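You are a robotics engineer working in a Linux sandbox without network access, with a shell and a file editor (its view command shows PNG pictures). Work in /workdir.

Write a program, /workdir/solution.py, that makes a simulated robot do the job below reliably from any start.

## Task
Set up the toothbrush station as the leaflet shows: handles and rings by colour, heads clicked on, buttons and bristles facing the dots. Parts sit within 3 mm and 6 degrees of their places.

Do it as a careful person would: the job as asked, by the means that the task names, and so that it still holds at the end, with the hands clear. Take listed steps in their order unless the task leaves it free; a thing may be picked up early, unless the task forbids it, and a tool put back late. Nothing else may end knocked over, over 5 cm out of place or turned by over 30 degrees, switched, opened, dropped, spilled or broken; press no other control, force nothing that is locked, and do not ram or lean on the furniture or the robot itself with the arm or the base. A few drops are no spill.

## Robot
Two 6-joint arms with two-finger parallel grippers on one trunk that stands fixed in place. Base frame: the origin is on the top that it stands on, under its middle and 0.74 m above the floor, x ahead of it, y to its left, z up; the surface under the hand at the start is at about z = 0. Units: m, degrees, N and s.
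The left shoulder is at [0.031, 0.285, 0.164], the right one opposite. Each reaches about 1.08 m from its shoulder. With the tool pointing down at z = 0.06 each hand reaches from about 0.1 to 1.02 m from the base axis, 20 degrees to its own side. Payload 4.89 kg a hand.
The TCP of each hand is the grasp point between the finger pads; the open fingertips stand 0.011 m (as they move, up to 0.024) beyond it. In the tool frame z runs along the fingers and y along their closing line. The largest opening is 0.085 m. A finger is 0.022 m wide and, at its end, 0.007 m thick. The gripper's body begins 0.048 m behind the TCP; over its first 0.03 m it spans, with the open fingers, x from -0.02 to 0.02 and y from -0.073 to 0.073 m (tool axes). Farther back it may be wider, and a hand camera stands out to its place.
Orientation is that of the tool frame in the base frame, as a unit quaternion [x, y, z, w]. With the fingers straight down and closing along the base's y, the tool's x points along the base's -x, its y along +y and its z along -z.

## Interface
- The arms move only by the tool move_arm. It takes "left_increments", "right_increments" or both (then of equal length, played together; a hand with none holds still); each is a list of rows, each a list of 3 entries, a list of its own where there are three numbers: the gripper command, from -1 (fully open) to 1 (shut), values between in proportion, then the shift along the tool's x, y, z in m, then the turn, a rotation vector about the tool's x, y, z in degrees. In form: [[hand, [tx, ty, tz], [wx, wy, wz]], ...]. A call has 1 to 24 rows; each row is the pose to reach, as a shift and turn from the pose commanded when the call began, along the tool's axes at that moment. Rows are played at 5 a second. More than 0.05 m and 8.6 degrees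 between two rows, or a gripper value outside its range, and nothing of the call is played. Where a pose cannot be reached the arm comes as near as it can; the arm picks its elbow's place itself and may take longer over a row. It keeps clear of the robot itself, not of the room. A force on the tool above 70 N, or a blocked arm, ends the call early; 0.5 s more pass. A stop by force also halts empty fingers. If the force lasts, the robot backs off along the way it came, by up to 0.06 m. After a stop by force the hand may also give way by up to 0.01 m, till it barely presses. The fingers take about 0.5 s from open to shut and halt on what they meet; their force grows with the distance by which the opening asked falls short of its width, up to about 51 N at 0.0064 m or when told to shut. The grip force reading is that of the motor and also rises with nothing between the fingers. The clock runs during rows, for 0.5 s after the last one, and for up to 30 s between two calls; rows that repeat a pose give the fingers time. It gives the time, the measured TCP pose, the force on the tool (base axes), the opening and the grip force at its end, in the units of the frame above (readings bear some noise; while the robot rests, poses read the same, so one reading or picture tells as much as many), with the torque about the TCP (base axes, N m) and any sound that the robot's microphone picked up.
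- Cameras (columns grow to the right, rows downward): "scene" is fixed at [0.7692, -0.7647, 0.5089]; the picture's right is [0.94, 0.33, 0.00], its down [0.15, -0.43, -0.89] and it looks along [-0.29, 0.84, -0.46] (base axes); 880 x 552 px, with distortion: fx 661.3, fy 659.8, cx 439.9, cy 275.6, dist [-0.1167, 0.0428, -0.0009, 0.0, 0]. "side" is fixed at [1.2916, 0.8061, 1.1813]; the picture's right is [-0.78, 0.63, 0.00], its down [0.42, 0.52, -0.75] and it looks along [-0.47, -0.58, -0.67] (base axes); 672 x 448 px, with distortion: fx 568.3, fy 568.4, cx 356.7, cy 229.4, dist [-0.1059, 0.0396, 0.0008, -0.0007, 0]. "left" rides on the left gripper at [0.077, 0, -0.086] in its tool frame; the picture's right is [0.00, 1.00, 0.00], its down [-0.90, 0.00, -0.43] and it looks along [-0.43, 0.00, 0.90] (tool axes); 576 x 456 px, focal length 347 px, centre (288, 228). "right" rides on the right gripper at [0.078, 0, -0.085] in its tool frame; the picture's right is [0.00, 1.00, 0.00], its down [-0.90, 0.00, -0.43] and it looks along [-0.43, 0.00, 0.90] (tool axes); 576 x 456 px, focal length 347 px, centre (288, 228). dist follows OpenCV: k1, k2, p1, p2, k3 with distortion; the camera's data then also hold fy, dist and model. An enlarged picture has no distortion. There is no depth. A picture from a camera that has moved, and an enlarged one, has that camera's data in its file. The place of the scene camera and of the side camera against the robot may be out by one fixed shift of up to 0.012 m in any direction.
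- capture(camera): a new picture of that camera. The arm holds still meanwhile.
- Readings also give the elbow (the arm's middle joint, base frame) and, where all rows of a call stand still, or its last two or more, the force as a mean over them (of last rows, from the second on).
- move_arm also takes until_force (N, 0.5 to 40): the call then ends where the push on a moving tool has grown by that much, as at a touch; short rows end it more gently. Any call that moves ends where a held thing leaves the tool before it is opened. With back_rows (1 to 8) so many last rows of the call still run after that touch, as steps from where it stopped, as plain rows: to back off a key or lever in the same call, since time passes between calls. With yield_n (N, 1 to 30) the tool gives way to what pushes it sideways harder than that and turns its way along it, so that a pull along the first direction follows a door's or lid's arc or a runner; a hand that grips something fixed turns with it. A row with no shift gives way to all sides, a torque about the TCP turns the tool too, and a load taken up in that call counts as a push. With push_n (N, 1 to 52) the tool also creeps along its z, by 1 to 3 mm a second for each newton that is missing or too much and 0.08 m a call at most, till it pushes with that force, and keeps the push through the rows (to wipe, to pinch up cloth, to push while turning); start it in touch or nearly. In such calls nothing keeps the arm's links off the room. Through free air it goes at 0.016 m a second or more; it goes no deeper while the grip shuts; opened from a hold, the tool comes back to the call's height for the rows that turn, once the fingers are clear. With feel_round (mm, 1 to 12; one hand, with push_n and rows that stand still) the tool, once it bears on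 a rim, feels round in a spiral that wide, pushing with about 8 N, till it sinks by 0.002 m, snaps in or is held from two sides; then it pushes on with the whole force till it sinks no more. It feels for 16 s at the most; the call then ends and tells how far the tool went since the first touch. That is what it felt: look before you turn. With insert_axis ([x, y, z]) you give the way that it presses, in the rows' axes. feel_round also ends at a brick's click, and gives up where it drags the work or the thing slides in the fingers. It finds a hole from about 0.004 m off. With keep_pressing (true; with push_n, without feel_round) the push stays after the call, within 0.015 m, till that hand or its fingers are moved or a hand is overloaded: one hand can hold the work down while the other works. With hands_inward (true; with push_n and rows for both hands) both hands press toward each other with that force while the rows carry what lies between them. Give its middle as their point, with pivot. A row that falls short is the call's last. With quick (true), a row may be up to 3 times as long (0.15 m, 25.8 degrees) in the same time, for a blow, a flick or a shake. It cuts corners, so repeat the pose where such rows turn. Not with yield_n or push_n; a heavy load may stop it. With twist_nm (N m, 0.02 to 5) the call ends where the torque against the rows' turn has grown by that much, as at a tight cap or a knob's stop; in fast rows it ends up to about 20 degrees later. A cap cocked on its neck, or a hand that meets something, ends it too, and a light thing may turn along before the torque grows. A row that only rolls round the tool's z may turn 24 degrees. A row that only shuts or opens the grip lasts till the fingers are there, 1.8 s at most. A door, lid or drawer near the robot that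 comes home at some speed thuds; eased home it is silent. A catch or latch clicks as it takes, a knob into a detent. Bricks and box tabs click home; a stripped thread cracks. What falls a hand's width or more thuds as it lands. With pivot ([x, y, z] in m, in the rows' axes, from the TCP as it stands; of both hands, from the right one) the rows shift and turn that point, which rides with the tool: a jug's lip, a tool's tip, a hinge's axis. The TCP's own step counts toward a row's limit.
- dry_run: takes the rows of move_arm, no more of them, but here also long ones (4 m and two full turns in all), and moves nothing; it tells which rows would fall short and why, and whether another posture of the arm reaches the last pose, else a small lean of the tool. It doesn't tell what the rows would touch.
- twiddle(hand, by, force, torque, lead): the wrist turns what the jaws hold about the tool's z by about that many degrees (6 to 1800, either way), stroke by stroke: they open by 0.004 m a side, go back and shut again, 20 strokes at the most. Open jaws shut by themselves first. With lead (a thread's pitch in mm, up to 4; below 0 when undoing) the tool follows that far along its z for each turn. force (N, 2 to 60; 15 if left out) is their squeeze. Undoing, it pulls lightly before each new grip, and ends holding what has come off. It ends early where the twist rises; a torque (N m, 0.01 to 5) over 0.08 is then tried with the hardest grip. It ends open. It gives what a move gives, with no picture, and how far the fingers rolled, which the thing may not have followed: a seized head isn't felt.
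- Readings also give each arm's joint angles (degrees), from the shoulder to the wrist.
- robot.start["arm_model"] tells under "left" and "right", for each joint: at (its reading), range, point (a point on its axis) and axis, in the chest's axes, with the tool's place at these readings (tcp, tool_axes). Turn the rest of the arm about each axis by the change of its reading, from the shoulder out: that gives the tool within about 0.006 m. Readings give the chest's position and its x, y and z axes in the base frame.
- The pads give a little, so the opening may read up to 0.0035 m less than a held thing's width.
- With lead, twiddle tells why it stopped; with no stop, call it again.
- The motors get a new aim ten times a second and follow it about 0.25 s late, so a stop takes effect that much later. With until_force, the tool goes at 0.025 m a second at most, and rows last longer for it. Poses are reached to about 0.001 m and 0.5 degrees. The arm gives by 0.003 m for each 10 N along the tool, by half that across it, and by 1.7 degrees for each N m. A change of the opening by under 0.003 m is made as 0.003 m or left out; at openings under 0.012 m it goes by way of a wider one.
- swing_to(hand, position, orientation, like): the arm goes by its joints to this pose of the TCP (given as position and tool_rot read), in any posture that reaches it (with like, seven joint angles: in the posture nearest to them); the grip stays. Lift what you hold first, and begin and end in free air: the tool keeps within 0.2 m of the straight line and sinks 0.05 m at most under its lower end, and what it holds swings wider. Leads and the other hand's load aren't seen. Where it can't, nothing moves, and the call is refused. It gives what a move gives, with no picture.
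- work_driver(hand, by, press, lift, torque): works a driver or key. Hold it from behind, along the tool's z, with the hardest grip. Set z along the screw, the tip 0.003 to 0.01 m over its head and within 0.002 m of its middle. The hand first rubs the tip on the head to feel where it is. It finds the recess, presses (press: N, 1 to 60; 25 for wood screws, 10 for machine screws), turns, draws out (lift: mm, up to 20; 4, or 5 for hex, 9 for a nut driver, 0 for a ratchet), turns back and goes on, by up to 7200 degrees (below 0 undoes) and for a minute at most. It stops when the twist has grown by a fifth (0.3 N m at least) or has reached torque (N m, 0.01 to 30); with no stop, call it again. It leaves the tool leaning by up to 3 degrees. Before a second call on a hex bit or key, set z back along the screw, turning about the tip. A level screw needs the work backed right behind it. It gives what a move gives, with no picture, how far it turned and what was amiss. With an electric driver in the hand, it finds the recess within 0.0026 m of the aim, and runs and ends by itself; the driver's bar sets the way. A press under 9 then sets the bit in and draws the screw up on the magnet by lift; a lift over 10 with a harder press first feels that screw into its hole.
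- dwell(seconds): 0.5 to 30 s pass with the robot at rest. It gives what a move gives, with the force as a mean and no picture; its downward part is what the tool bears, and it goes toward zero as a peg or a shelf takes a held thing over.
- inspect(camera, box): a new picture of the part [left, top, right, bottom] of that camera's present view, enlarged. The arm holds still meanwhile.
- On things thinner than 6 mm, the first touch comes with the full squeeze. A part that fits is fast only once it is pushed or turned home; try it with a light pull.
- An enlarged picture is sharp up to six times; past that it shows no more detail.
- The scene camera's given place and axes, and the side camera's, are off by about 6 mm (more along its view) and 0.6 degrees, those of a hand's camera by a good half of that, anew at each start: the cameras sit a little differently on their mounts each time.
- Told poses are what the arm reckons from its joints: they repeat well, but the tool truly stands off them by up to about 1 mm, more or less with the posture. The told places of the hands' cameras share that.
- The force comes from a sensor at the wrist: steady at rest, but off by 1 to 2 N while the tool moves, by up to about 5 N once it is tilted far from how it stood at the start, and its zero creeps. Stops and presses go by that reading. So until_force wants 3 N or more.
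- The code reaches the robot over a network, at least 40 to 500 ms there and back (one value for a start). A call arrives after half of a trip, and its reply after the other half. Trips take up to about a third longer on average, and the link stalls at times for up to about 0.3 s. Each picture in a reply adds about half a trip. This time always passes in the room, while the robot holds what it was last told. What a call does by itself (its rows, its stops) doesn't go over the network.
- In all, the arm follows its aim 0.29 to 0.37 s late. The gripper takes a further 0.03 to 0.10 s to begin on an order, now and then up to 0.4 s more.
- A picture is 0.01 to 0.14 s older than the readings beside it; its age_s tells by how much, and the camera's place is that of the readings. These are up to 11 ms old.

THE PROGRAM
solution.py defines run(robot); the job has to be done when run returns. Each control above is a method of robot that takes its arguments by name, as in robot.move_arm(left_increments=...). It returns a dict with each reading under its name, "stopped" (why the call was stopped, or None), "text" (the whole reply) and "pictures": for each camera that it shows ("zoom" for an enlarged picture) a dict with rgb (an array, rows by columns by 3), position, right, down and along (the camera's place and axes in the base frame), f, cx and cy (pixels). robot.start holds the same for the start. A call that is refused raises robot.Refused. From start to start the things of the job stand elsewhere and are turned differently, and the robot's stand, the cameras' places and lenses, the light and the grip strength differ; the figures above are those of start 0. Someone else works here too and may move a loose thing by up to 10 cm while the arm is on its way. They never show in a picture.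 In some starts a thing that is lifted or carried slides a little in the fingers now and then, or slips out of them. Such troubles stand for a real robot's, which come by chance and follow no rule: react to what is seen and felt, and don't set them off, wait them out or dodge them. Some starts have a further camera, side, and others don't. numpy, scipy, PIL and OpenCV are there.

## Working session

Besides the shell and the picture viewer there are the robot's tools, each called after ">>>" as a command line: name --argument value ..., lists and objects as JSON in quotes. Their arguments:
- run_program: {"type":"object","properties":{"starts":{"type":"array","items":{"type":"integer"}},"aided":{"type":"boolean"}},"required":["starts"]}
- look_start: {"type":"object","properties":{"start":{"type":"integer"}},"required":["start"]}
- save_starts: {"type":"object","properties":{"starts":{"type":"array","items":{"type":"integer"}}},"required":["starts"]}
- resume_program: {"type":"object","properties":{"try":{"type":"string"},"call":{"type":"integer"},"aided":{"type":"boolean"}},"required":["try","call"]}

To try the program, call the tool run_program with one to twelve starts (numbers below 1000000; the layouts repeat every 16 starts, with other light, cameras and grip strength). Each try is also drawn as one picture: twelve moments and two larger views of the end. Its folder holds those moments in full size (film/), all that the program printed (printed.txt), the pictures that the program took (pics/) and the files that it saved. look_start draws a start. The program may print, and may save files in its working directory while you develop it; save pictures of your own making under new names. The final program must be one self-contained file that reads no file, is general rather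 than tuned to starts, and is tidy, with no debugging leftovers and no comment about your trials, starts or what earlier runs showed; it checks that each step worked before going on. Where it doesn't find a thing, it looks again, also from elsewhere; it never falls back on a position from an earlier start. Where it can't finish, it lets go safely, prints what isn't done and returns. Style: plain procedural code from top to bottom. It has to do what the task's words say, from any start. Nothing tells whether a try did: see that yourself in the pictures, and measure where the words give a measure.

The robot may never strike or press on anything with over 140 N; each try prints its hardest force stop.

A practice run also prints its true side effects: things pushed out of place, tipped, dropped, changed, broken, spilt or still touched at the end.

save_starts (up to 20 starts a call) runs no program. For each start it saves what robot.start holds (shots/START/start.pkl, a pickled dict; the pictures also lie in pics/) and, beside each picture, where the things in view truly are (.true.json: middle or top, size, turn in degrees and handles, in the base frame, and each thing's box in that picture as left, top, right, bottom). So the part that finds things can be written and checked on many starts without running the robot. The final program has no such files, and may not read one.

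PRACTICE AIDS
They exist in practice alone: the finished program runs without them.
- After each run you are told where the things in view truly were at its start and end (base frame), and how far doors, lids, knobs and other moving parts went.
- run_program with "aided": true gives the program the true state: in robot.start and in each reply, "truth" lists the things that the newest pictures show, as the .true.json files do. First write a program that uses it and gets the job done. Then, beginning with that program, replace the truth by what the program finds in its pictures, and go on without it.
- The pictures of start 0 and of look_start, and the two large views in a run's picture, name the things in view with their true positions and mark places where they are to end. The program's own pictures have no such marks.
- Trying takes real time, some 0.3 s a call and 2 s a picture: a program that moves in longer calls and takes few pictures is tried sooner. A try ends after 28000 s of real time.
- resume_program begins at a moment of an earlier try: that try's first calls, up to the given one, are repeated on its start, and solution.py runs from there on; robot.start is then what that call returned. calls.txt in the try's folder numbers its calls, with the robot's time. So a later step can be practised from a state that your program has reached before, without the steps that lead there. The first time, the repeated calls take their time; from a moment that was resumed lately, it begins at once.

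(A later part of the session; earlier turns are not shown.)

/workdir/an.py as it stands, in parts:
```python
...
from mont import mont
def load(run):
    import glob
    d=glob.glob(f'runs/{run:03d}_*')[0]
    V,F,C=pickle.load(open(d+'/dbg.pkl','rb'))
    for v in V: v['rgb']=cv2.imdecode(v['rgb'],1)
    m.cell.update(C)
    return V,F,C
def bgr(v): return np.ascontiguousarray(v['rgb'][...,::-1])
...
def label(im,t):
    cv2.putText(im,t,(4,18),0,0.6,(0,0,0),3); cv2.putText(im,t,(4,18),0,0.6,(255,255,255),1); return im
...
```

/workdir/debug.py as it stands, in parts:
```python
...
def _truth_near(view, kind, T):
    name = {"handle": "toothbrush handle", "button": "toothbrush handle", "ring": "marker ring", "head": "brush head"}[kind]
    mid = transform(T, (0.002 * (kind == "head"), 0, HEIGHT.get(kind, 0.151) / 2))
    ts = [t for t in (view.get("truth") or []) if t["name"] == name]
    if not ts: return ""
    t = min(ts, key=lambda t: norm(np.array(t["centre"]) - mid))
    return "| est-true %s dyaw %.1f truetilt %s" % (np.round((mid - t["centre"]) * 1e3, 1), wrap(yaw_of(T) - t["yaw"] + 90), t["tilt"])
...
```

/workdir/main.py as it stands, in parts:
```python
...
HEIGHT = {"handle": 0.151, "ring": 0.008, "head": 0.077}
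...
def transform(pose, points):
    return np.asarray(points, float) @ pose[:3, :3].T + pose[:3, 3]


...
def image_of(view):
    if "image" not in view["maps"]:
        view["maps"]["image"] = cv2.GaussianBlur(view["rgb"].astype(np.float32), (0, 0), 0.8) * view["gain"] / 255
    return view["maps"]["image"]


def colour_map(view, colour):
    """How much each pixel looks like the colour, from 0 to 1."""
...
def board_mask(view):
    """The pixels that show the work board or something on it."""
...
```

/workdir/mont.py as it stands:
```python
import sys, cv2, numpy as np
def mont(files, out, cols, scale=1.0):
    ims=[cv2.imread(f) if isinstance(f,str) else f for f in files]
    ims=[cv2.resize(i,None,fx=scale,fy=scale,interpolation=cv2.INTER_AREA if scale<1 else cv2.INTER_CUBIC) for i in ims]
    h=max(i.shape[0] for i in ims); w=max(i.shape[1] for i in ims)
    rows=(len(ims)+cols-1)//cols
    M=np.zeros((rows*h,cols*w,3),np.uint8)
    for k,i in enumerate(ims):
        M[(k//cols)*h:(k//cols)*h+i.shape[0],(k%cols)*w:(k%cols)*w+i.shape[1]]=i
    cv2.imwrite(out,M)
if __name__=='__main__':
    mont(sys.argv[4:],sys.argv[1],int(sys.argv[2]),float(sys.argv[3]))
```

```bash
cd /workdir; for s in 6 7 9 13; do echo == $s; awk '/> place_handle right 1/,/< place_handle/' runs/011_start$s/dbg.txt | grep -v "^  t" | cut -c1-200; done; echo == 10; awk '/> place_handle right 3/,/< place_handle/' runs/011_start10/dbg.txt | cut -c1-220
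```

```text
== 6
> place_handle right 1
  fit#19 button_yaw v[24] handle pink q=0.96 [433.0 -367.6 8.0] yaw 0.3 tilt 0.0 d=[1.2 0.2 0. ] r=[ 0.  0. -0.] | est-true [ 1.  -0.6 -0.5] dyaw 40.3 truetilt 0
  fit#20 button_yaw v[24] button pink q=0.17 [433.0 -367.6 8.0] yaw -72.6 tilt 0.0 d=[ 0.  0. -0.] r=[-0.   0.  -2.4] | est-true [ 1.  -0.6 -0.5] dyaw -32.6 truetilt 0
  fit#21 button_yaw v[25] handle pink q=0.99 [431.8 -366.8 8.0] yaw 0.3 tilt 0.1 d=[-1.3  0.7  0. ] r=[ 0.   0.1 -0. ] | est-true [-0.1  0.1 -0.5] dyaw 40.3 truetilt 0
  fit#22 button_yaw v[25] button pink q=0.00 [431.8 -366.8 8.0] yaw 89.4 tilt 0.1 d=[0. 0. 0.] r=[-0. -0.  0.] | est-true [-0.1  0.1 -0.5] dyaw 129.4 truetilt 0
  fit#23 button_yaw v[26] handle pink q=0.93 [431.7 -368.6 8.0] yaw 0.3 tilt 0.1 d=[-0.1 -1.8  0. ] r=[-0. -0.  0.] | est-true [-0.3 -1.7 -0.5] dyaw 40.3 truetilt 0
  fit#24 button_yaw v[26] button pink q=0.69 [431.7 -368.6 9.3] yaw -40.2 tilt 0.1 d=[-0.   0.   1.3] r=[ -0.    0.  -20.1] | est-true [-0.3 -1.7  0.8] dyaw -0.2 truetilt 0
  fit#25 button_yaw v[27] handle pink q=1.00 [432.1 -368.2 8.0] yaw -40.2 tilt 0.1 d=[0.  0.7 0. ] r=[-0.1 -0.  -0. ] | est-true [ 0.2 -1.1 -0.5] dyaw -0.2 truetilt 0
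  fit#26 button_yaw v[28] handle pink q=1.00 [431.0 -367.8 8.0] yaw -40.2 tilt 0.1 d=[-1.1 -0.5  0. ] r=[-0.  0.  0.] | est-true [-0.9 -0.8 -0.5] dyaw -0.2 truetilt 0
  fit#27 button_yaw v[28] button pink q=0.00 [431.0 -367.8 8.0] yaw -179.8 tilt 0.1 d=[0. 0. 0.] r=[0. 0. 0.] | est-true [-0.9 -0.8 -0.5] dyaw -139.8 truetilt 0
  fit#28 button_yaw v[29] handle pink q=0.95 [431.8 -367.6 8.0] yaw -40.2 tilt 0.1 d=[0.5 0.7 0. ] r=[ 0. -0. -0.] | est-true [-0.1 -0.5 -0.5] dyaw -0.2 truetilt 0
  fit#29 button_yaw v[29] button pink q=0.00 [431.8 -367.6 8.0] yaw 45.1 tilt 0.1 d=[-0.  0. -0.] r=[ 0.  0. -0.] | est-true [-0.1 -0.5 -0.5] dyaw 85.1 truetilt 0
  fit#30 button_yaw v[30] handle pink q=1.00 [432.4 -368.3 8.0] yaw -40.2 tilt 0.1 d=[ 1.  -0.2  0. ] r=[ 0. -0. -0.] | est-true [ 0.5 -1.3 -0.5] dyaw -0.2 truetilt 0
< place_handle False
== 7
> place_handle right 1
  fit#15 button_yaw v[22] handle pink q=0.93 [446.9 -355.8 8.0] yaw 1.0 tilt 0.1 d=[ 1.7 -0.1  0. ] r=[-0.1 -0.   0. ] | est-true [ 0.8 -0.7 -0.5] dyaw 40.0 truetilt 0
  fit#16 button_yaw v[22] button pink q=0.38 [446.9 -355.8 10.3] yaw -38.6 tilt 0.1 d=[-0.  -0.   2.3] r=[-0.  -0.  29.4] | est-true [ 0.8 -0.6  1.8] dyaw 0.4 truetilt 0
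  fit#17 button_yaw v[23] handle pink q=1.00 [445.5 -355.4 8.0] yaw 1.0 tilt 0.1 d=[-1.3  0.4  0. ] r=[0. 0. 0.] | est-true [-0.4 -0.2 -0.5] dyaw 40.0 truetilt 0
  fit#18 button_yaw v[23] button pink q=0.00 [445.5 -355.4 8.0] yaw 91.5 tilt 0.1 d=[-0.  0.  0.] r=[ 0. -0.  0.] | est-true [-0.4 -0.2 -0.5] dyaw 130.5 truetilt 0
  fit#19 button_yaw v[24] handle pink q=0.90 [445.9 -357.5 8.0] yaw 1.0 tilt 0.3 d=[ 0.3 -2.2  0. ] r=[-0.   0.2 -0. ] | est-true [ 0.2 -2.4 -0.5] dyaw 40.0 truetilt 0
  fit#20 button_yaw v[24] button pink q=0.54 [445.9 -357.5 10.0] yaw -37.8 tilt 0.3 d=[-0.  0.  2.] r=[  0.   -0.  -19.6] | est-true [ 0.2 -2.4  1.5] dyaw 1.2 truetilt 0
  fit#21 button_yaw v[25] handle pink q=1.00 [446.3 -356.3 8.0] yaw -37.8 tilt 0.2 d=[-0.5  1.3  0. ] r=[ 0. -0.  0.] | est-true [ 0.6 -1.1 -0.5] dyaw 1.2 truetilt 0
  fit#22 button_yaw v[26] handle pink q=1.00 [444.3 -356.1 8.0] yaw -37.8 tilt 0.2 d=[-1.7 -1.1  0. ] r=[0.1 0.1 0. ] | est-true [-1.4 -1.2 -0.5] dyaw 1.2 truetilt 0
  fit#23 button_yaw v[26] button pink q=0.46 [444.3 -356.1 7.0] yaw -90.8 tilt 0.2 d=[ 0.  0. -1.] r=[ 0.  -0.  17.2] | est-true [-1.4 -1.2 -1.5] dyaw -51.8 truetilt 0
  fit#24 button_yaw v[27] handle pink q=0.91 [445.6 -357.3 8.0] yaw -90.8 tilt 0.3 d=[1.2 1.4 0. ] r=[-0.1 -0.   0. ] | est-true [-0.  -2.4 -0.5] dyaw -51.8 truetilt 0
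  fit#25 button_yaw v[27] button pink q=0.45 [445.7 -357.3 10.7] yaw -40.1 tilt 0.3 d=[ 0.  -0.   2.7] r=[  0.   -0.  -19.8] | est-true [ 0.  -2.4  2.2] dyaw -1.1 truetilt 0
  fit#26 button_yaw v[28] handle pink q=0.94 [445.4 -355.8 8.0] yaw -40.1 tilt 0.1 d=[-1.1  1.   0. ] r=[ 0.  -0.2 -0. ] | est-true [-0.4 -0.7 -0.5] dyaw -1.1 truetilt 0
  fit#27 button_yaw v[28] button pink q=0.54 [445.4 -355.8 8.3] yaw -35.0 tilt 0.1 d=[0.  0.  0.3] r=[ -0.    0.  -11.2] | est-true [-0.4 -0.7 -0.2] dyaw 4.0 truetilt 0
  fit#28 button_yaw v[29] handle pink q=0.98 [446.8 -356.5 8.0] yaw -35.0 tilt 0.2 d=[1.5 0.2 0. ] r=[-0.1 -0.  -0. ] | est-true [ 0.9 -1.3 -0.5] dyaw 4.0 truetilt 0
  fit#29 button_yaw v[30] handle pink q=0.98 [446.3 -357.0 8.0] yaw -35.0 tilt 0.3 d=[-0.1 -0.6  0. ] r=[-0.1 -0.   0. ] | est-true [ 0.5 -1.7 -0.5] dyaw 4.0 truetilt 0
  fit#30 button_yaw v[30] button pink q=0.35 [446.3 -357.0 7.1] yaw 44.1 tilt 0.3 d=[-0.  -0.  -0.9] r=[ 0.  -0.  17.2] | est-true [ 0.5 -1.7 -1.4] dyaw 83.1 truetilt 0
< place_handle False
== 9
> place_handle right 1
  fit#15 button_yaw v[22] handle pink q=0.95 [421.3 -412.3 8.0] yaw 0.7 tilt 0.1 d=[ 1.5 -1.6  0. ] r=[-0.1  0.   0. ] | est-true [ 0.3 -0.2 -0.5] dyaw 39.7 truetilt 0
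  fit#16 button_yaw v[22] button pink q=0.13 [421.3 -412.3 9.2] yaw -49.4 tilt 0.1 d=[ 0.  -0.   1.2] r=[-0.  -0.  19.2] | est-true [ 0.3 -0.2  0.7] dyaw -10.4 truetilt 0
  fit#17 button_yaw v[23] handle pink q=0.99 [420.1 -411.8 8.0] yaw 0.7 tilt 0.1 d=[-1.1  0.6  0. ] r=[ 0. -0. -0.] | est-true [-0.9  0.3 -0.5] dyaw 39.7 truetilt 0
  fit#18 button_yaw v[23] button pink q=0.50 [420.1 -411.8 8.1] yaw 169.3 tilt 0.1 d=[ 0.  -0.   0.1] r=[0.  0.  8.9] | est-true [-0.9  0.3 -0.4] dyaw -151.7 truetilt 0
  fit#19 button_yaw v[24] handle pink q=1.00 [419.8 -412.6 8.0] yaw 169.3 tilt 0.0 d=[0.2 0.8 0. ] r=[-0.1 -0.   0. ] | est-true [-1.2 -0.6 -0.5] dyaw -151.7 truetilt 0
  fit#20 button_yaw v[24] button pink q=0.00 [419.8 -412.6 8.0] yaw 167.7 tilt 0.0 d=[-0.  0.  0.] r=[ 0.  0. -0.] | est-true [-1.2 -0.6 -0.5] dyaw -153.3 truetilt 0
  fit#21 button_yaw v[25] handle pink q=0.92 [420.0 -412.8 8.0] yaw 169.3 tilt 0.1 d=[-0.3  0.2  0. ] r=[ 0.  -0.1  0. ] | est-true [-0.8 -0.8 -0.5] dyaw -151.7 truetilt 0
  fit#22 button_yaw v[25] button pink q=0.64 [420.0 -412.8 9.1] yaw -39.8 tilt 0.1 d=[-0.  -0.   1.1] r=[  0.    0.  -20.3] | est-true [-0.8 -0.8  0.6] dyaw -0.8 truetilt 0
  fit#23 button_yaw v[26] handle pink q=1.00 [420.5 -412.6 8.0] yaw -39.8 tilt 0.1 d=[0.2 0.5 0. ] r=[-0.1  0.  -0. ] | est-true [-0.3 -0.5 -0.5] dyaw -0.8 truetilt 0
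  fit#24 button_yaw v[27] handle pink q=1.00 [419.5 -412.2 8.0] yaw -39.8 tilt 0.2 d=[-1.  -0.4 -0. ] r=[ 0.   0.1 -0. ] | est-true [-1.3 -0.2 -0.5] dyaw -0.8 truetilt 0
  fit#25 button_yaw v[27] button pink q=0.00 [419.5 -412.2 8.0] yaw -179.5 tilt 0.2 d=[ 0.  0. -0.] r=[0. 0. 0.] | est-true [-1.3 -0.2 -0.5] dyaw -140.5 truetilt 0
  fit#26 button_yaw v[28] handle pink q=0.94 [420.7 -411.8 8.0] yaw -39.8 tilt 0.1 d=[ 0.7  1.1 -0. ] r=[ 0.  -0.1 -0. ] | est-true [-0.3  0.3 -0.5] dyaw -0.8 truetilt 0
  fit#27 button_yaw v[28] button pink q=0.00 [420.7 -411.8 8.0] yaw 45.3 tilt 0.1 d=[0. 0. 0.] r=[ 0. -0.  0.] | est-true [-0.3  0.3 -0.5] dyaw 84.3 truetilt 0
  fit#28 button_yaw v[29] handle pink q=1.00 [420.8 -412.7 8.0] yaw -39.8 tilt 0.1 d=[ 0.7 -0.6  0. ] r=[-0.1  0.   0. ] | est-true [-0.1 -0.6 -0.5] dyaw -0.8 truetilt 0
< place_handle False
== 13
> place_handle right 1
  fit#15 button_yaw v[22] handle pink q=0.94 [453.4 -379.3 8.0] yaw 2.2 tilt 0.0 d=[1.2 0.2 0. ] r=[ 0. -0.  0.] | est-true [ 1.4 -0.3 -0.5] dyaw 40.2 truetilt 0
  fit#16 button_yaw v[22] button pink q=0.15 [453.4 -379.3 7.0] yaw -77.4 tilt 0.0 d=[ 0.  0. -1.] r=[ 0.  -0.  -9.5] | est-true [ 1.4 -0.3 -1.5] dyaw -39.4 truetilt 0
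  fit#17 button_yaw v[23] handle pink q=0.99 [451.9 -378.3 8.0] yaw 2.2 tilt 0.1 d=[-1.5  1.   0. ] r=[0. 0. 0.] | est-true [-0.1  0.6 -0.5] dyaw 40.2 truetilt 0
  fit#18 button_yaw v[23] button pink q=0.00 [451.9 -378.3 8.0] yaw 91.5 tilt 0.1 d=[0. 0. 0.] r=[ 0.  0. -0.] | est-true [-0.1  0.6 -0.5] dyaw 129.5 truetilt 0
  fit#19 button_yaw v[24] handle pink q=0.89 [452.1 -380.6 8.0] yaw 2.2 tilt 0.1 d=[ 0.2 -2.2  0. ] r=[-0.  0. -0.] | est-true [ 0.2 -1.6 -0.5] dyaw 40.2 truetilt 0
  fit#20 button_yaw v[24] button pink q=0.47 [452.1 -380.6 11.1] yaw -38.9 tilt 0.1 d=[ 0.  -0.   3.1] r=[  0.   -0.  -21.3] | est-true [ 0.2 -1.6  2.6] dyaw -0.9 truetilt 0
  fit#21 button_yaw v[25] handle pink q=0.99 [452.6 -380.1 8.0] yaw -38.9 tilt 0.2 d=[0.1 0.6 0. ] r=[-0.1 -0.  -0. ] | est-true [ 0.8 -1.  -0.5] dyaw -0.9 truetilt 0
  fit#22 button_yaw v[26] handle pink q=0.98 [450.6 -379.3 8.0] yaw -38.9 tilt 0.2 d=[-2.1 -0.6  0. ] r=[ 0.1  0.1 -0. ] | est-true [-1.2 -0.3 -0.5] dyaw -0.9 truetilt 0
  fit#23 button_yaw v[26] button pink q=0.00 [450.6 -379.3 8.0] yaw -177.3 tilt 0.2 d=[0. 0. 0.] r=[ 0.  0. -0.] | est-true [-1.2 -0.3 -0.5] dyaw -139.3 truetilt 0
  fit#24 button_yaw v[27] handle pink q=0.94 [452.3 -379.1 8.0] yaw -38.9 tilt 0.1 d=[1.2 1.2 0. ] r=[ 0.  -0.1  0. ] | est-true [ 0.4 -0.1 -0.5] dyaw -0.9 truetilt 0
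  fit#25 button_yaw v[27] button pink q=0.00 [452.3 -379.1 8.0] yaw 47.6 tilt 0.1 d=[ 0. -0.  0.] r=[0. 0. 0.] | est-true [ 0.4 -0.1 -0.5] dyaw 85.6 truetilt 0
  fit#26 button_yaw v[28] handle pink q=0.98 [452.8 -380.2 8.0] yaw -38.9 tilt 0.1 d=[ 1.1 -0.5  0. ] r=[-0. -0. -0.] | est-true [ 1.  -1.1 -0.5] dyaw -0.9 truetilt 0
< place_handle False
== 10
> place_handle right 3
  t208 r [ 527.2 -221.1  280. ] F[0.5, 0.1, -0.6] w41.8  
  fit#36 button_yaw v[38] handle purple q=0.90 [443.7 -272.0 8.0] yaw 2.7 tilt 0.1 d=[ 0.5 -1.5  0. ] r=[-0.1 -0.  -0. ] | est-true [-0.4  0.2 -0.5] dyaw -55.3 truetilt 0
  fit#37 button_yaw v[38] button purple q=0.68 [443.7 -272.0 8.8] yaw 56.1 tilt 0.1 d=[ 0.  -0.   0.8] r=[ -0.   -0.  -16.9] | est-true [-0.4  0.2  0.3] dyaw -1.9 truetilt 0
  t213 r [ 501.4 -215.5  280. ] F[1.0, -0.4, -0.6] w41.8  
  t217 r [ 483.8 -211.6  279.8] F[1.2, -0.1, -0.6] w41.8  
  fit#38 button_yaw v[39] handle purple q=0.93 [443.5 -271.9 8.0] yaw 56.1 tilt 0.2 d=[0.  0.2 0. ] r=[-0.  0. -0.] | est-true [-0.5  0.4 -0.5] dyaw -1.9 truetilt 0
  fit#39 button_yaw v[39] button purple q=0.74 [443.5 -271.9 8.1] yaw 57.7 tilt 0.2 d=[-0.   0.   0.1] r=[-0.   0.   0.6] | est-true [-0.5  0.4 -0.4] dyaw -0.3 truetilt 0
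> pick right handle purple -90
  t222 r [ 443.7 -271.6  198.3] F[1.2, 0.1, 0.2] w41.8  
  fit#40 pick v[40] handle purple q=0.94 [444.2 -272.4 8.0] yaw 57.7 tilt 0.2 d=[-0.1 -0.8 -0. ] r=[-0.  0.  0.] | est-true [ 0.1 -0.2 -0.5] dyaw -0.3 truetilt 0
  t224 r [ 444.2 -272.5  198.2] F[0.9, 0.0, -0.1] w41.8  
  t228 r [ 444.5 -271.9  115.4] F[0.8, 0.2, 0.0] w41.8 {'until_force': 6} 
  t229 r [ 443.6 -272.5  115.5] F[0.9, -0.5, -0.3] w41.8  
  t230 r [ 444.6 -272.   115.5] F[1.0, 0.4, -0.8] w41.8  
  t232 r [ 443.7 -272.4  115.3] F[0.5, 0.3, -0.4] w41.8  
  t233 r [ 443.7 -272.4  115.2] F[0.5, 0.5, -0.4] w41.8  
  t234 r [ 445.  -272.7  115.3] F[0.5, -0.4, -0.1] w25.1  
< pick [1.1 0.0 107.3] yaw 90.2 tilt 179.9
  t236 r [ 444.3 -272.7  155.3] F[0.7, -0.5, -1.5] w22.9  
> check_hold right handle purple
  fit#41 check_hold v[41] handle purple q=0.65 [445.6 -273.4 47.5] yaw 57.6 tilt 4.3 d=[-0.2 -2.3 -0.3] r=[ 4.4 -0.2 -0. ] | est-true [ 1.3 -1.7 20.8] dyaw -0.4 truetilt 5
< check_hold 
  t239 r [ 460.8 -214.7  297.6] F[0.5, -0.4, -0.6] w0.0  ['heard: thud', 'stopped in row 12 (right hand): the held thing left the tool; the commanded pose is now the measured one']
> check_hold right handle purple
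  fit#42 check_hold v[43] handle purple q=0.00 [459.8 -213.9 190.1] yaw 47.1 tilt 0.2 d=[ 0. -0.  0.] r=[-0.  0.  0.] | est-true [-78.  -72.6 165.6] dyaw 40.1 truetilt 0
< check_hold 
  t242 r [528.4  36.9 152.8] F[0.4, -0.5, -0.4] w0.0  
  t244 r [528.5  36.6 153. ] F[0.7, -0.3, -0.2] w0.0  
  t247 r [528.6  37.1 127. ] F[0.8, -0.3, -0.1] w0.0 {'until_force': 5} 
  t249 r [528.6  37.1 127. ] F[0.7, -0.4, -0.2] w41.8  
  t254 r [561.7  46.  280. ] F[0.6, -0.4, -0.3] w41.8  
  t258 r [593.3  54.9 280.1] F[0.5, -0.6, -0.3] w41.8  
  fit#43 button_yaw v[44] handle purple q=0.00 [528.8 37.8 24.0] yaw 2.8 tilt 0.0 d=[ 0. -0.  0.] r=[ 0.  0. -0.] | est-true [-3.2 59.8 -0.5] dyaw -0.2 truetilt 0
  t264 r [550.5  83.7 280.1] F[1.3, -0.2, -0.3] w41.8  
  t267 r [525.9 101.6 280.1] F[0.5, -0.6, -0.5] w41.8  
  fit#44 button_yaw v[45] handle purple q=0.00 [528.8 37.8 24.0] yaw 2.8 tilt 0.0 d=[ 0. -0.  0.] r=[ 0.  0. -0.] | est-true [-3.2 59.8 -0.5] dyaw -0.2 truetilt 0
  t273 r [531.2 -10.8 279.8] F[1.0, -0.1, -1.0] w41.8  
  t274 r [531.7 -25.8 280. ] F[1.1, 0.3, -0.8] w41.8  
  fit#45 button_yaw v[46] handle purple q=0.00 [528.8 37.8 24.0] yaw 2.8 tilt 0.0 d=[ 0. -0.  0.] r=[ 0.  0. -0.] | est-true [-3.2 59.8 -0.5] dyaw -0.2 truetilt 0
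  t278 r [465.1  35.  280. ] F[1.3, -0.4, -0.8] w41.8  
  fit#46 button_yaw v[47] handle purple q=0.00 [528.8 37.8 24.0] yaw 2.8 tilt 0.0 d=[ 0. -0.  0.] r=[ 0.  0. -0.] | est-true [-3.2 59.8 -0.5] dyaw -0.2 truetilt 0
  t283 r [599.1  68.3 279.5] F[0.6, 0.0, -1.0] w41.8  
  fit#47 button_yaw v[48] handle purple q=0.00 [528.8 37.8 24.0] yaw 2.8 tilt 0.0 d=[ 0. -0.  0.] r=[ 0.  0. -0.] | est-true [-3.2 59.8 -0.5] dyaw -0.2 truetilt 0
  t288 r [584.8  22.  279.8] F[1.1, 0.2, -0.1] w41.8  
  t292 r [575.8  -4.6 279.9] F[0.9, -0.2, -0.6] w41.8  
  fit#48 button_yaw v[49] handle purple q=0.00 [528.8 37.8 24.0] yaw 2.8 tilt 0.0 d=[ 0. -0.  0.] r=[ 0.  0. -0.] | est-true [-3.2 59.8 -0.5] dyaw -0.2 truetilt 0
< place_handle False
```

```bash
cd /workdir && awk '/> survey left/,0' runs/011_start4/dbg.txt | grep -v "^[<>] \(check\|pick\)" | cut -c1-190 | head -90; grep -ho "\['.*'\]" runs/011_*/dbg.txt | sed 's/[0-9.]\+/N/g' | sort | uniq -c | sort -rn | head -20
```

```text
> survey left head
  t386 l [459.1  80.1 330.2] F[1.0, -1.2, 0.1] w85.3  
  t388 l [460.  199.9 330.5] F[0.4, -1.6, 0.0] w85.3  
  fit#78 spot_parts v[63, 64] head white q=0.90 [446.7 224.6 8.0] yaw 0.6 tilt 0.0 d=[-2.7 -1.5  0. ] r=[0. 0. 0.] | est-true [ 1.7 -0.4 -0.5] dyaw -0.4 truetilt 0
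  fit#79 spot_parts v[63, 64] head white q=0.88 [447.6 149.2 8.0] yaw 0.6 tilt 0.0 d=[-3.7 -1.3  0. ] r=[0. 0. 0.] | est-true [ 1.6 -0.7 -0.5] dyaw -0.4 truetilt 0
  fit#81 spot_parts v[63, 64] head white q=0.88 [547.5 150.5 8.0] yaw 0.6 tilt 0.0 d=[-4.1 -0.8  0. ] r=[0. 0. 0.] | est-true [ 1.5 -0.5 -0.5] dyaw -0.4 truetilt 0
  fit#82 spot_parts v[63, 64] head white q=0.86 [546.6 225.5 8.0] yaw 0.6 tilt 0.0 d=[-4.1 -1.8  0. ] r=[0. 0. 0.] | est-true [ 1.6 -0.5 -0.5] dyaw -0.4 truetilt 0
  fit#84 spot_parts v[63, 64] head white q=0.31 [565.7 -52.5 8.0] yaw 0.6 tilt 0.0 d=[-17.5   6.8   0. ] r=[0. 0. 0.] | est-true [  19.7 -203.4   -0.5] dyaw -0.4 truetilt 0
  fit#85 spot_parts v[63, 64] head white q=0.88 [447.6 149.2 8.0] yaw 0.6 tilt 0.0 d=[-3.3  0.5  0. ] r=[0. 0. 0.] | est-true [ 1.6 -0.7 -0.5] dyaw -0.4 truetilt 0
  fit#86 spot_parts v[63, 64] head white q=0.90 [446.7 224.6 8.0] yaw 0.6 tilt 0.0 d=[-3.4 -0.6  0. ] r=[0. 0. 0.] | est-true [ 1.7 -0.4 -0.5] dyaw -0.4 truetilt 0
  fit#87 spot_parts v[63, 64] head white q=0.89 [547.5 150.5 8.0] yaw 0.6 tilt 0.0 d=[-3.5  0.   0. ] r=[0. 0. 0.] | est-true [ 1.5 -0.5 -0.5] dyaw -0.4 truetilt 0
  fit#88 spot_parts v[63, 64] head white q=0.86 [546.6 225.5 8.0] yaw 0.6 tilt 0.0 d=[-3.9 -0.6  0. ] r=[0. 0. 0.] | est-true [ 1.6 -0.5 -0.5] dyaw -0.4 truetilt 0
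< survey 
> place_head left 0
  t391 l [447.3 149.5 124.5] F[0.6, -1.4, 0.1] w30.4  
  fit#90 pick v[65] head white q=0.74 [447.7 149.2 8.0] yaw -0.3 tilt 0.0 d=[ 0.1 -0.   0. ] r=[ 0.  0. -1.] | est-true [ 1.7 -0.8 -0.5] dyaw -1.3 truetilt 0
  t392 l [448.2 148.8 124.6] F[0.2, -1.5, 0.1] w30.4  
  t395 l [447.7 149.6  86.4] F[0.6, -1.7, 1.2] w30.4 {'until_force': 6} 
  t396 l [447.6 149.6  86.6] F[0.2, -1.9, 1.3] w11.2  
  t398 l [447.7 149.2 126.3] F[0.2, -1.4, 0.0] w11.2  
  fit#91 check_hold v[66] head white q=0.64 [447.5 147.8 48.9] yaw -0.3 tilt 1.1 d=[-0.3 -1.   1.3] r=[-0.7 -0.9 -0. ] | est-true [ 1.  -0.7  1.4] dyaw -1.3 truetilt 0
  t401 l [447.3 149.1 221.3] F[0.8, -1.0, 0.2] w0.0  ['stopped in row 6 (left hand): the held thing left the tool; the commanded pose is now the measured one']
  fit#92 find_seat v[67] handle teal q=0.00 [524.7 -137.9 24.0] yaw 1.8 tilt 0.3 d=[-0.  0.  0.] r=[ 0. -0. -0.] | est-true [-0.3  0.5 -0.5] dyaw -0.2 truetilt 0
  fit#93 check_hold v[68] head white q=0.00 [447.4 148.9 142.8] yaw -0.3 tilt 0.1 d=[ 0. -0.  0.] r=[ 0. -0.  0.] | est-true [  1.4  -0.  134.3] dyaw -2.3 truetilt 2
  t406 l [503.5 -60.7 252.1] F[0.2, -0.9, -0.4] w0.0  
  t409 l [ 524.  -137.8  257.4] F[-0.1, -0.7, 0.8] w0.0  
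  t410 l [ 524.7 -136.7  257.4] F[0.2, -1.5, 0.4] w0.0  
  t412 l [ 524.7 -136.7  257.4] F[0.1, -1.3, 0.4] w0.0  
  t413 l [ 524.7 -136.7  257.4] F[0.1, -1.3, 0.0] w0.0  
  t414 l [ 525.  -138.3  257.3] F[0.5, -1.6, 0.1] w0.0  
  t417 l [ 524.5 -138.   240.2] F[-0.1, -1.6, 0.4] w0.0 {'until_force': 4} 
  t418 l [ 524.6 -138.2  237.1] F[0.8, -1.5, 0.7] w0.0  
  t420 l [ 524.6 -138.   234. ] F[0.2, -1.4, 1.5] w0.0  
  t421 l [ 524.4 -138.   230.8] F[0.2, -1.6, 1.0] w0.0  
  t422 l [ 524.6 -138.   227.7] F[0.3, -1.8, 0.9] w0.0  
  t423 l [ 524.6 -137.9  224.8] F[0.2, -1.0, 0.3] w0.0  
  t424 l [ 524.7 -138.2  221.8] F[0.4, -1.5, 0.4] w0.0  
  t426 l [ 524.5 -138.2  218.9] F[0.8, -1.4, 0.9] w0.0  
  t427 l [ 524.3 -138.2  215.8] F[1.1, -0.9, 0.1] w0.0  
  t428 l [ 524.4 -138.1  212.9] F[1.1, -1.7, 1.0] w0.0  
  t429 l [ 524.4 -138.1  210.3] F[0.8, -1.7, 0.4] w0.0  
  t430 l [ 524.4 -138.3  206.8] F[0.3, -1.8, 0.9] w0.0  
  t432 l [ 524.6 -138.1  204. ] F[0.3, -2.2, 0.2] w0.0  
  t433 l [ 524.3 -138.2  200.8] F[-0.1, -1.2, 1.1] w0.0  
  t434 l [ 524.4 -138.2  198.3] F[0.4, -1.6, 1.5] w0.0  
  t435 l [ 524.4 -138.2  198.3] F[0.1, -1.5, 3.6] w0.0  
  t437 l [ 524.4 -138.3  198.2] F[0.0, -0.9, 3.0] w30.1  
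< place_head False
> place_head left 1
  t441 l [446.6 224.3 124.3] F[0.3, -2.0, 0.4] w30.1  
  fit#94 pick v[69] head white q=0.71 [446.5 224.4 8.0] yaw -0.3 tilt 0.0 d=[-0.2 -0.2  0. ] r=[ 0.  0. -1.] | est-true [ 1.5 -0.6 -0.5] dyaw -1.3 truetilt 0
  t443 l [446.7 224.2 124.5] F[0.2, -1.4, 0.3] w30.1  
  t445 l [446.7 224.2  85.7] F[0.6, -2.0, -0.4] w30.1 {'until_force': 6} 
  t447 l [446.8 224.3  85.8] F[0.2, -2.0, 0.2] w11.2  
  t449 l [446.7 224.3 125.2] F[1.3, -1.6, -0.9] w10.9  
  fit#95 check_hold v[70] head white q=0.76 [446.3 223.8 46.9] yaw -0.3 tilt 0.5 d=[-0.1 -0.7 -0.6] r=[ 0.2 -0.5  0. ] | est-true [ 1.  -0.3  0.4] dyaw -0.3 truetilt 0
  t454 l [520.3  30.1 327.7] F[0.3, -1.2, -0.7] w10.9  
  t457 l [560.4 -77.  263.5] F[0.7, -1.8, 0.8] w10.9  
  fit#96 find_seat v[71] handle pink q=0.67 [526.0 -80.9 24.0] yaw 0.3 tilt 0.3 d=[ 0.8 -2.1  0. ] r=[-0.  0.  0.] | est-true [ 1.1 -1.6 -0.5] dyaw -0.7 truetilt 0
  fit#97 check_hold v[72] head white q=0.41 [558.5 -78.5 185.7] yaw 0.1 tilt 1.5 d=[-1.3 -0.8 -0.3] r=[-0.6  0.7 -0. ] | est-true [ 0.1 -0.6  3.1] dyaw 0.1 truetilt 1
  t460 l [526.3 -79.5 257.6] F[0.5, -2.3, -0.1] w10.9  
  t461 l [526.7 -79.9 257.6] F[1.2, -2.6, 0.0] w10.9  
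  t462 l [526.  -81.3 257.4] F[0.9, -1.7, 0.4] w10.9  
  t464 l [527.  -80.6 257.3] F[0.5, -1.2, 0.1] w10.9  
  t465 l [526.3 -79.8 257.3] F[0.4, -1.1, 0.6] w10.9  
  t467 l [526.5 -80.1 250.7] F[0.4, -1.7, 0.5] w10.9 {'until_force': 4} ["stopped in row 6 (left hand): the force on the tool changed by as much as was asked; the commanded pose now lies on 
  t468 l [526.5 -79.8 251.5] F[0.3, -1.8, 0.4] w29.5  
< place_head False
> place_head left 2
  t472 l [546.3 225.5 125.5] F[0.0, -1.9, 0.6] w29.5  
  fit#98 pick v[73] head white q=0.74 [546.5 225.8 8.0] yaw -0.4 tilt 0.0 d=[-0.1  0.3  0. ] r=[ 0.   0.  -1.1] | est-true [ 1.5 -0.3 -0.5] dyaw -1.4 truetilt 0
  t474 l [546.3 225.5 125.6] F[0.1, -2.0, 0.7] w29.5  
  t476 l [546.5 225.8  87. ] F[0.0, -1.4, 0.5] w29.5 {'until_force': 6} 
  t478 l [546.5 225.9  87.1] F[-0.1, -1.4, 0.9] w11.2  
  t480 l [546.7 226.6 126.9] F[0.4, -1.7, -0.7] w11.2  
  fit#99 check_hold v[74] head white q=0.72 [546.8 225.9 47.8] yaw -0.5 tilt 1.2 d=[ 0.3 -0.8  0.1] r=[ 0.2 -1.2 -0. ] | est-true [ 1.1 -1.2  0.3] dyaw -1.5 truetilt 0
  t483 l [546.1 225.9 323.3] F[-0.1, -2.3, -0.5] w0.0  ['heard: thud', 'stopped in row 11 (left hand): the held thing left the tool; the commanded pose is now the measured one']
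  fit#100 find_seat v[75] handle yellow q=0.65 [524.2 -20.7 24.0] yaw 0.6 tilt 0.3 d=[ 1.4 -2.1  0. ] r=[ 0.  -0.1 -0. ] | est-true [ 2.  -1.4 -0.5] dyaw -0.4 truetilt 0
  fit#101 check_hold v[76] head white q=0.00 [546.3 226.0 244.3] yaw -0.4 tilt 0.1 d=[0. 0. 0.] r=[-0.  0. -0.] | est-true [3.000e-01 1.000e-01 2.358e+02] dyaw 0.6 truetilt 2
  t489 l [527.   17.6 273.4] F[0.4, -1.6, 0.1] w0.0  
  t491 l [523.8 -20.4 258.3] F[0.4, -1.3, 0.1] w0.0  
  t494 l [524.3 -20.5 240.6] F[0.0, -1.7, 0.5] w0.0 {'until_force': 4} 
  t495 l [524.1 -20.5 237.7] F[-0.2, -1.9, 0.8] w0.0  
  t496 l [524.  -20.5 234.8] F[-0.2, -1.2, 1.1] w0.0  
  t497 l [523.9 -20.5 231.7] F[-0.3, -1.3, 1.1] w0.0  
  t499 l [524.2 -20.4 228.3] F[0.7, -1.3, 1.2] w0.0  
  t500 l [523.9 -20.3 225.3] F[0.3, -2.1, 0.8] w0.0  
  t501 l [523.8 -20.6 222.6] F[0.0, -1.6, 1.0] w0.0  
  t502 l [524.  -20.3 219.6] F[-0.1, -1.6, 0.8] w0.0  
  t504 l [524.2 -20.6 216.6] F[0.4, -1.7, 0.5] w0.0  
     36 ['heard: snap']
      1 ['the right upper arm leant on something, up to N N']
      1 ['stopped in row N (left hand): the held thing left the tool; the commanded pose is now the measured one']
      1 ['heard: thud', 'stopped in row N (right hand): the held thing left the tool; the commanded pose is now the measured one']
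      1 ['heard: thud', 'stopped in row N (left hand): the held thing left the tool; the commanded pose is now the measured one']
```

```bash
cd /workdir && sed -i 's/def load(run):/def load(run):\n    if isinstance(run,str): run=glob_one(run)/; s/    d=glob.glob(f.runs\/{run:03d}_\*.)\[0\]/    d=run if isinstance(run,str) else glob.glob(f"runs\/{run:03d}_*")[0]/' an.py && cat >> an.py <<'E'
def glob_one(s):
    a,b=s.split('/'); return f'runs/{int(a):03d}_start{b}'
E
python3 - <<'E'
from an import *
ims=[]
V,F,C=load('11/2'); ims+=[label(bgr(V[j]),f's2 v{j}') for j in (0,7,8,10)]
for s,js in ((6,(24,26,27,28)),(7,(22,25,28,30))):
    V,F,C=load(f'11/{s}'); ims+=[label(bgr(V[j]),f's{s} v{j}') for j in js]
mont(ims,'m1.png',4,0.75)
E
```

```text
(no output)
```

View /workdir/m1.png

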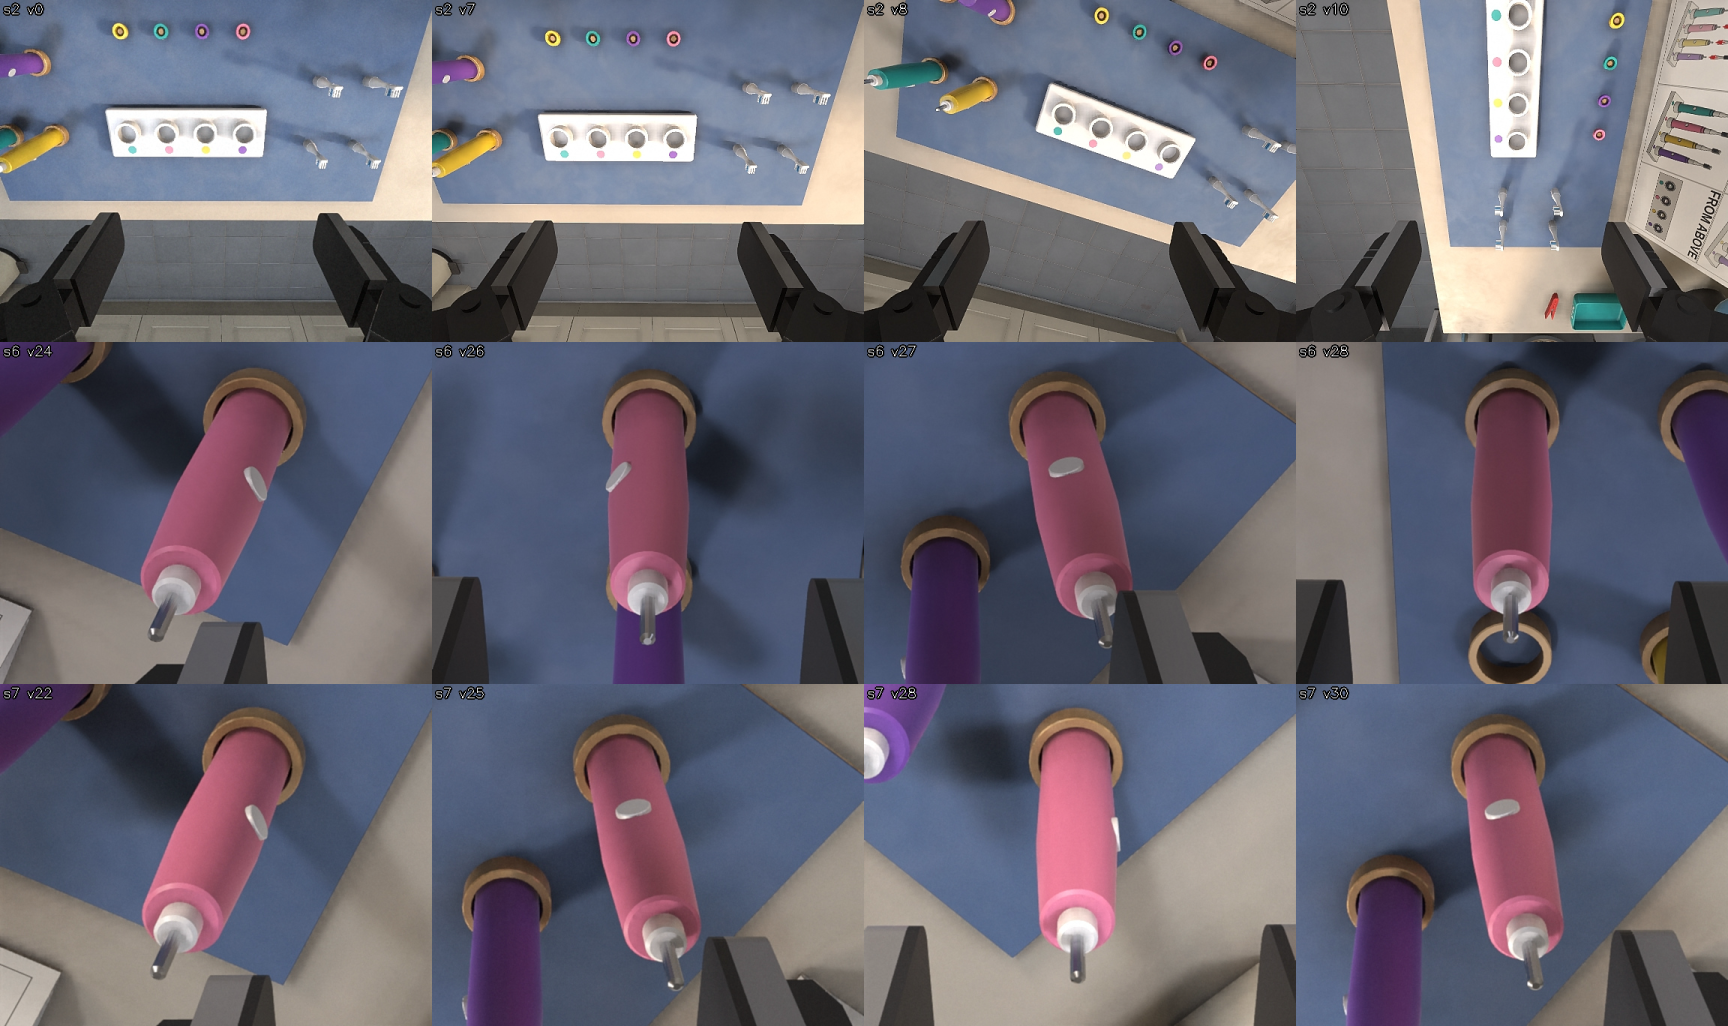

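```bash
cd /workdir && python3 - <<'E'
from an import *
import glob,os
for d in sorted(glob.glob('runs/011_*'),key=lambda x:int(x.split('start')[1])):
    V,F,C=load(d.split('/')[1].replace('_start','/'))
    out=[]
    for who,vs,kind,colour,p0,slack,a,k,T,q in F:
        if who!='check_hold': continue
        v=V[vs[0]]
        name={"handle":"toothbrush handle","ring":"marker ring","head":"brush head"}[kind]
        mid=m.transform(p0,(0.002*(kind=='head'),0,m.HEIGHT[kind]/2))
        ts=[t for t in v['truth'] or [] if t['name']==name]
        if not ts: out.append(kind[0:2]+':none'); continue
        t=min(ts,key=lambda t:np.linalg.norm(t['centre']-mid)); e=(t['centre']-mid)*1e3
        if abs(e[2]-.5)>1.3 or np.hypot(*e[:2])>2.6 or t['tilt']>1: out.append(f"{kind[:2]}{np.round(e,0)}t{t['tilt']}")
    print(d[9:],out)
V,F,C=load('11/2')
v=V[7]; v['maps']={}
hsv=cv2.cvtColor(m.image_of(v),cv2.COLOR_RGB2HSV)
for p in ((130,100),(300,100),(450,200),(150,250),(300,250)): print(p,hsv[p[1],p[0]].round(2),v['rgb'][p[1],p[0]])
ims=[bgr(v),cv2.cvtColor((m.colour_map(v,'blue')*255).astype(np.uint8),8),cv2.cvtColor(m.board_mask(v)*255,8),cv2.cvtColor((m.colour_map(v,'white')*255).astype(np.uint8),8)]
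V,F,C=load('11/4')
ims+=[bgr(V[j]) for j in (65,66,71,72)]
V,F,C=load('11/10')
ims+=[bgr(V[j]) for j in (41,51,52,56)]
mont(ims,'m1.png',4,0.75)
E
```

```text
start2 []
start3 ['he[-1. -0. -2.]t0']
start4 ['he[  -1.    0. -134.]t2', 'he[-1. -1. -1.]t0', 'he[-1.  0. -3.]t1', 'he[  -0.   -0. -236.]t2']
start6 []
start7 []
start8 []
start9 []
start10 ['ha[-0.  1. -1.]t0', 'ha[  5.  -3. -21.]t5', 'ha[  78.   73. -166.]t0']
start11 []
start12 ['he[ 0. -1. -1.]t0']
start13 []
start14 []
(130, 100) [218.71   0.22   0.62] [124 137 159]
(300, 100) [218.17   0.25   0.65] [124 139 165]
(450, 200) [219.63   0.24   0.65] [128 141 167]
(150, 250) [2.1944e+02 2.1000e-01 6.6000e-01] [134 146 170]
(300, 250) [219.35   0.22   0.67] [133 146 172]
```

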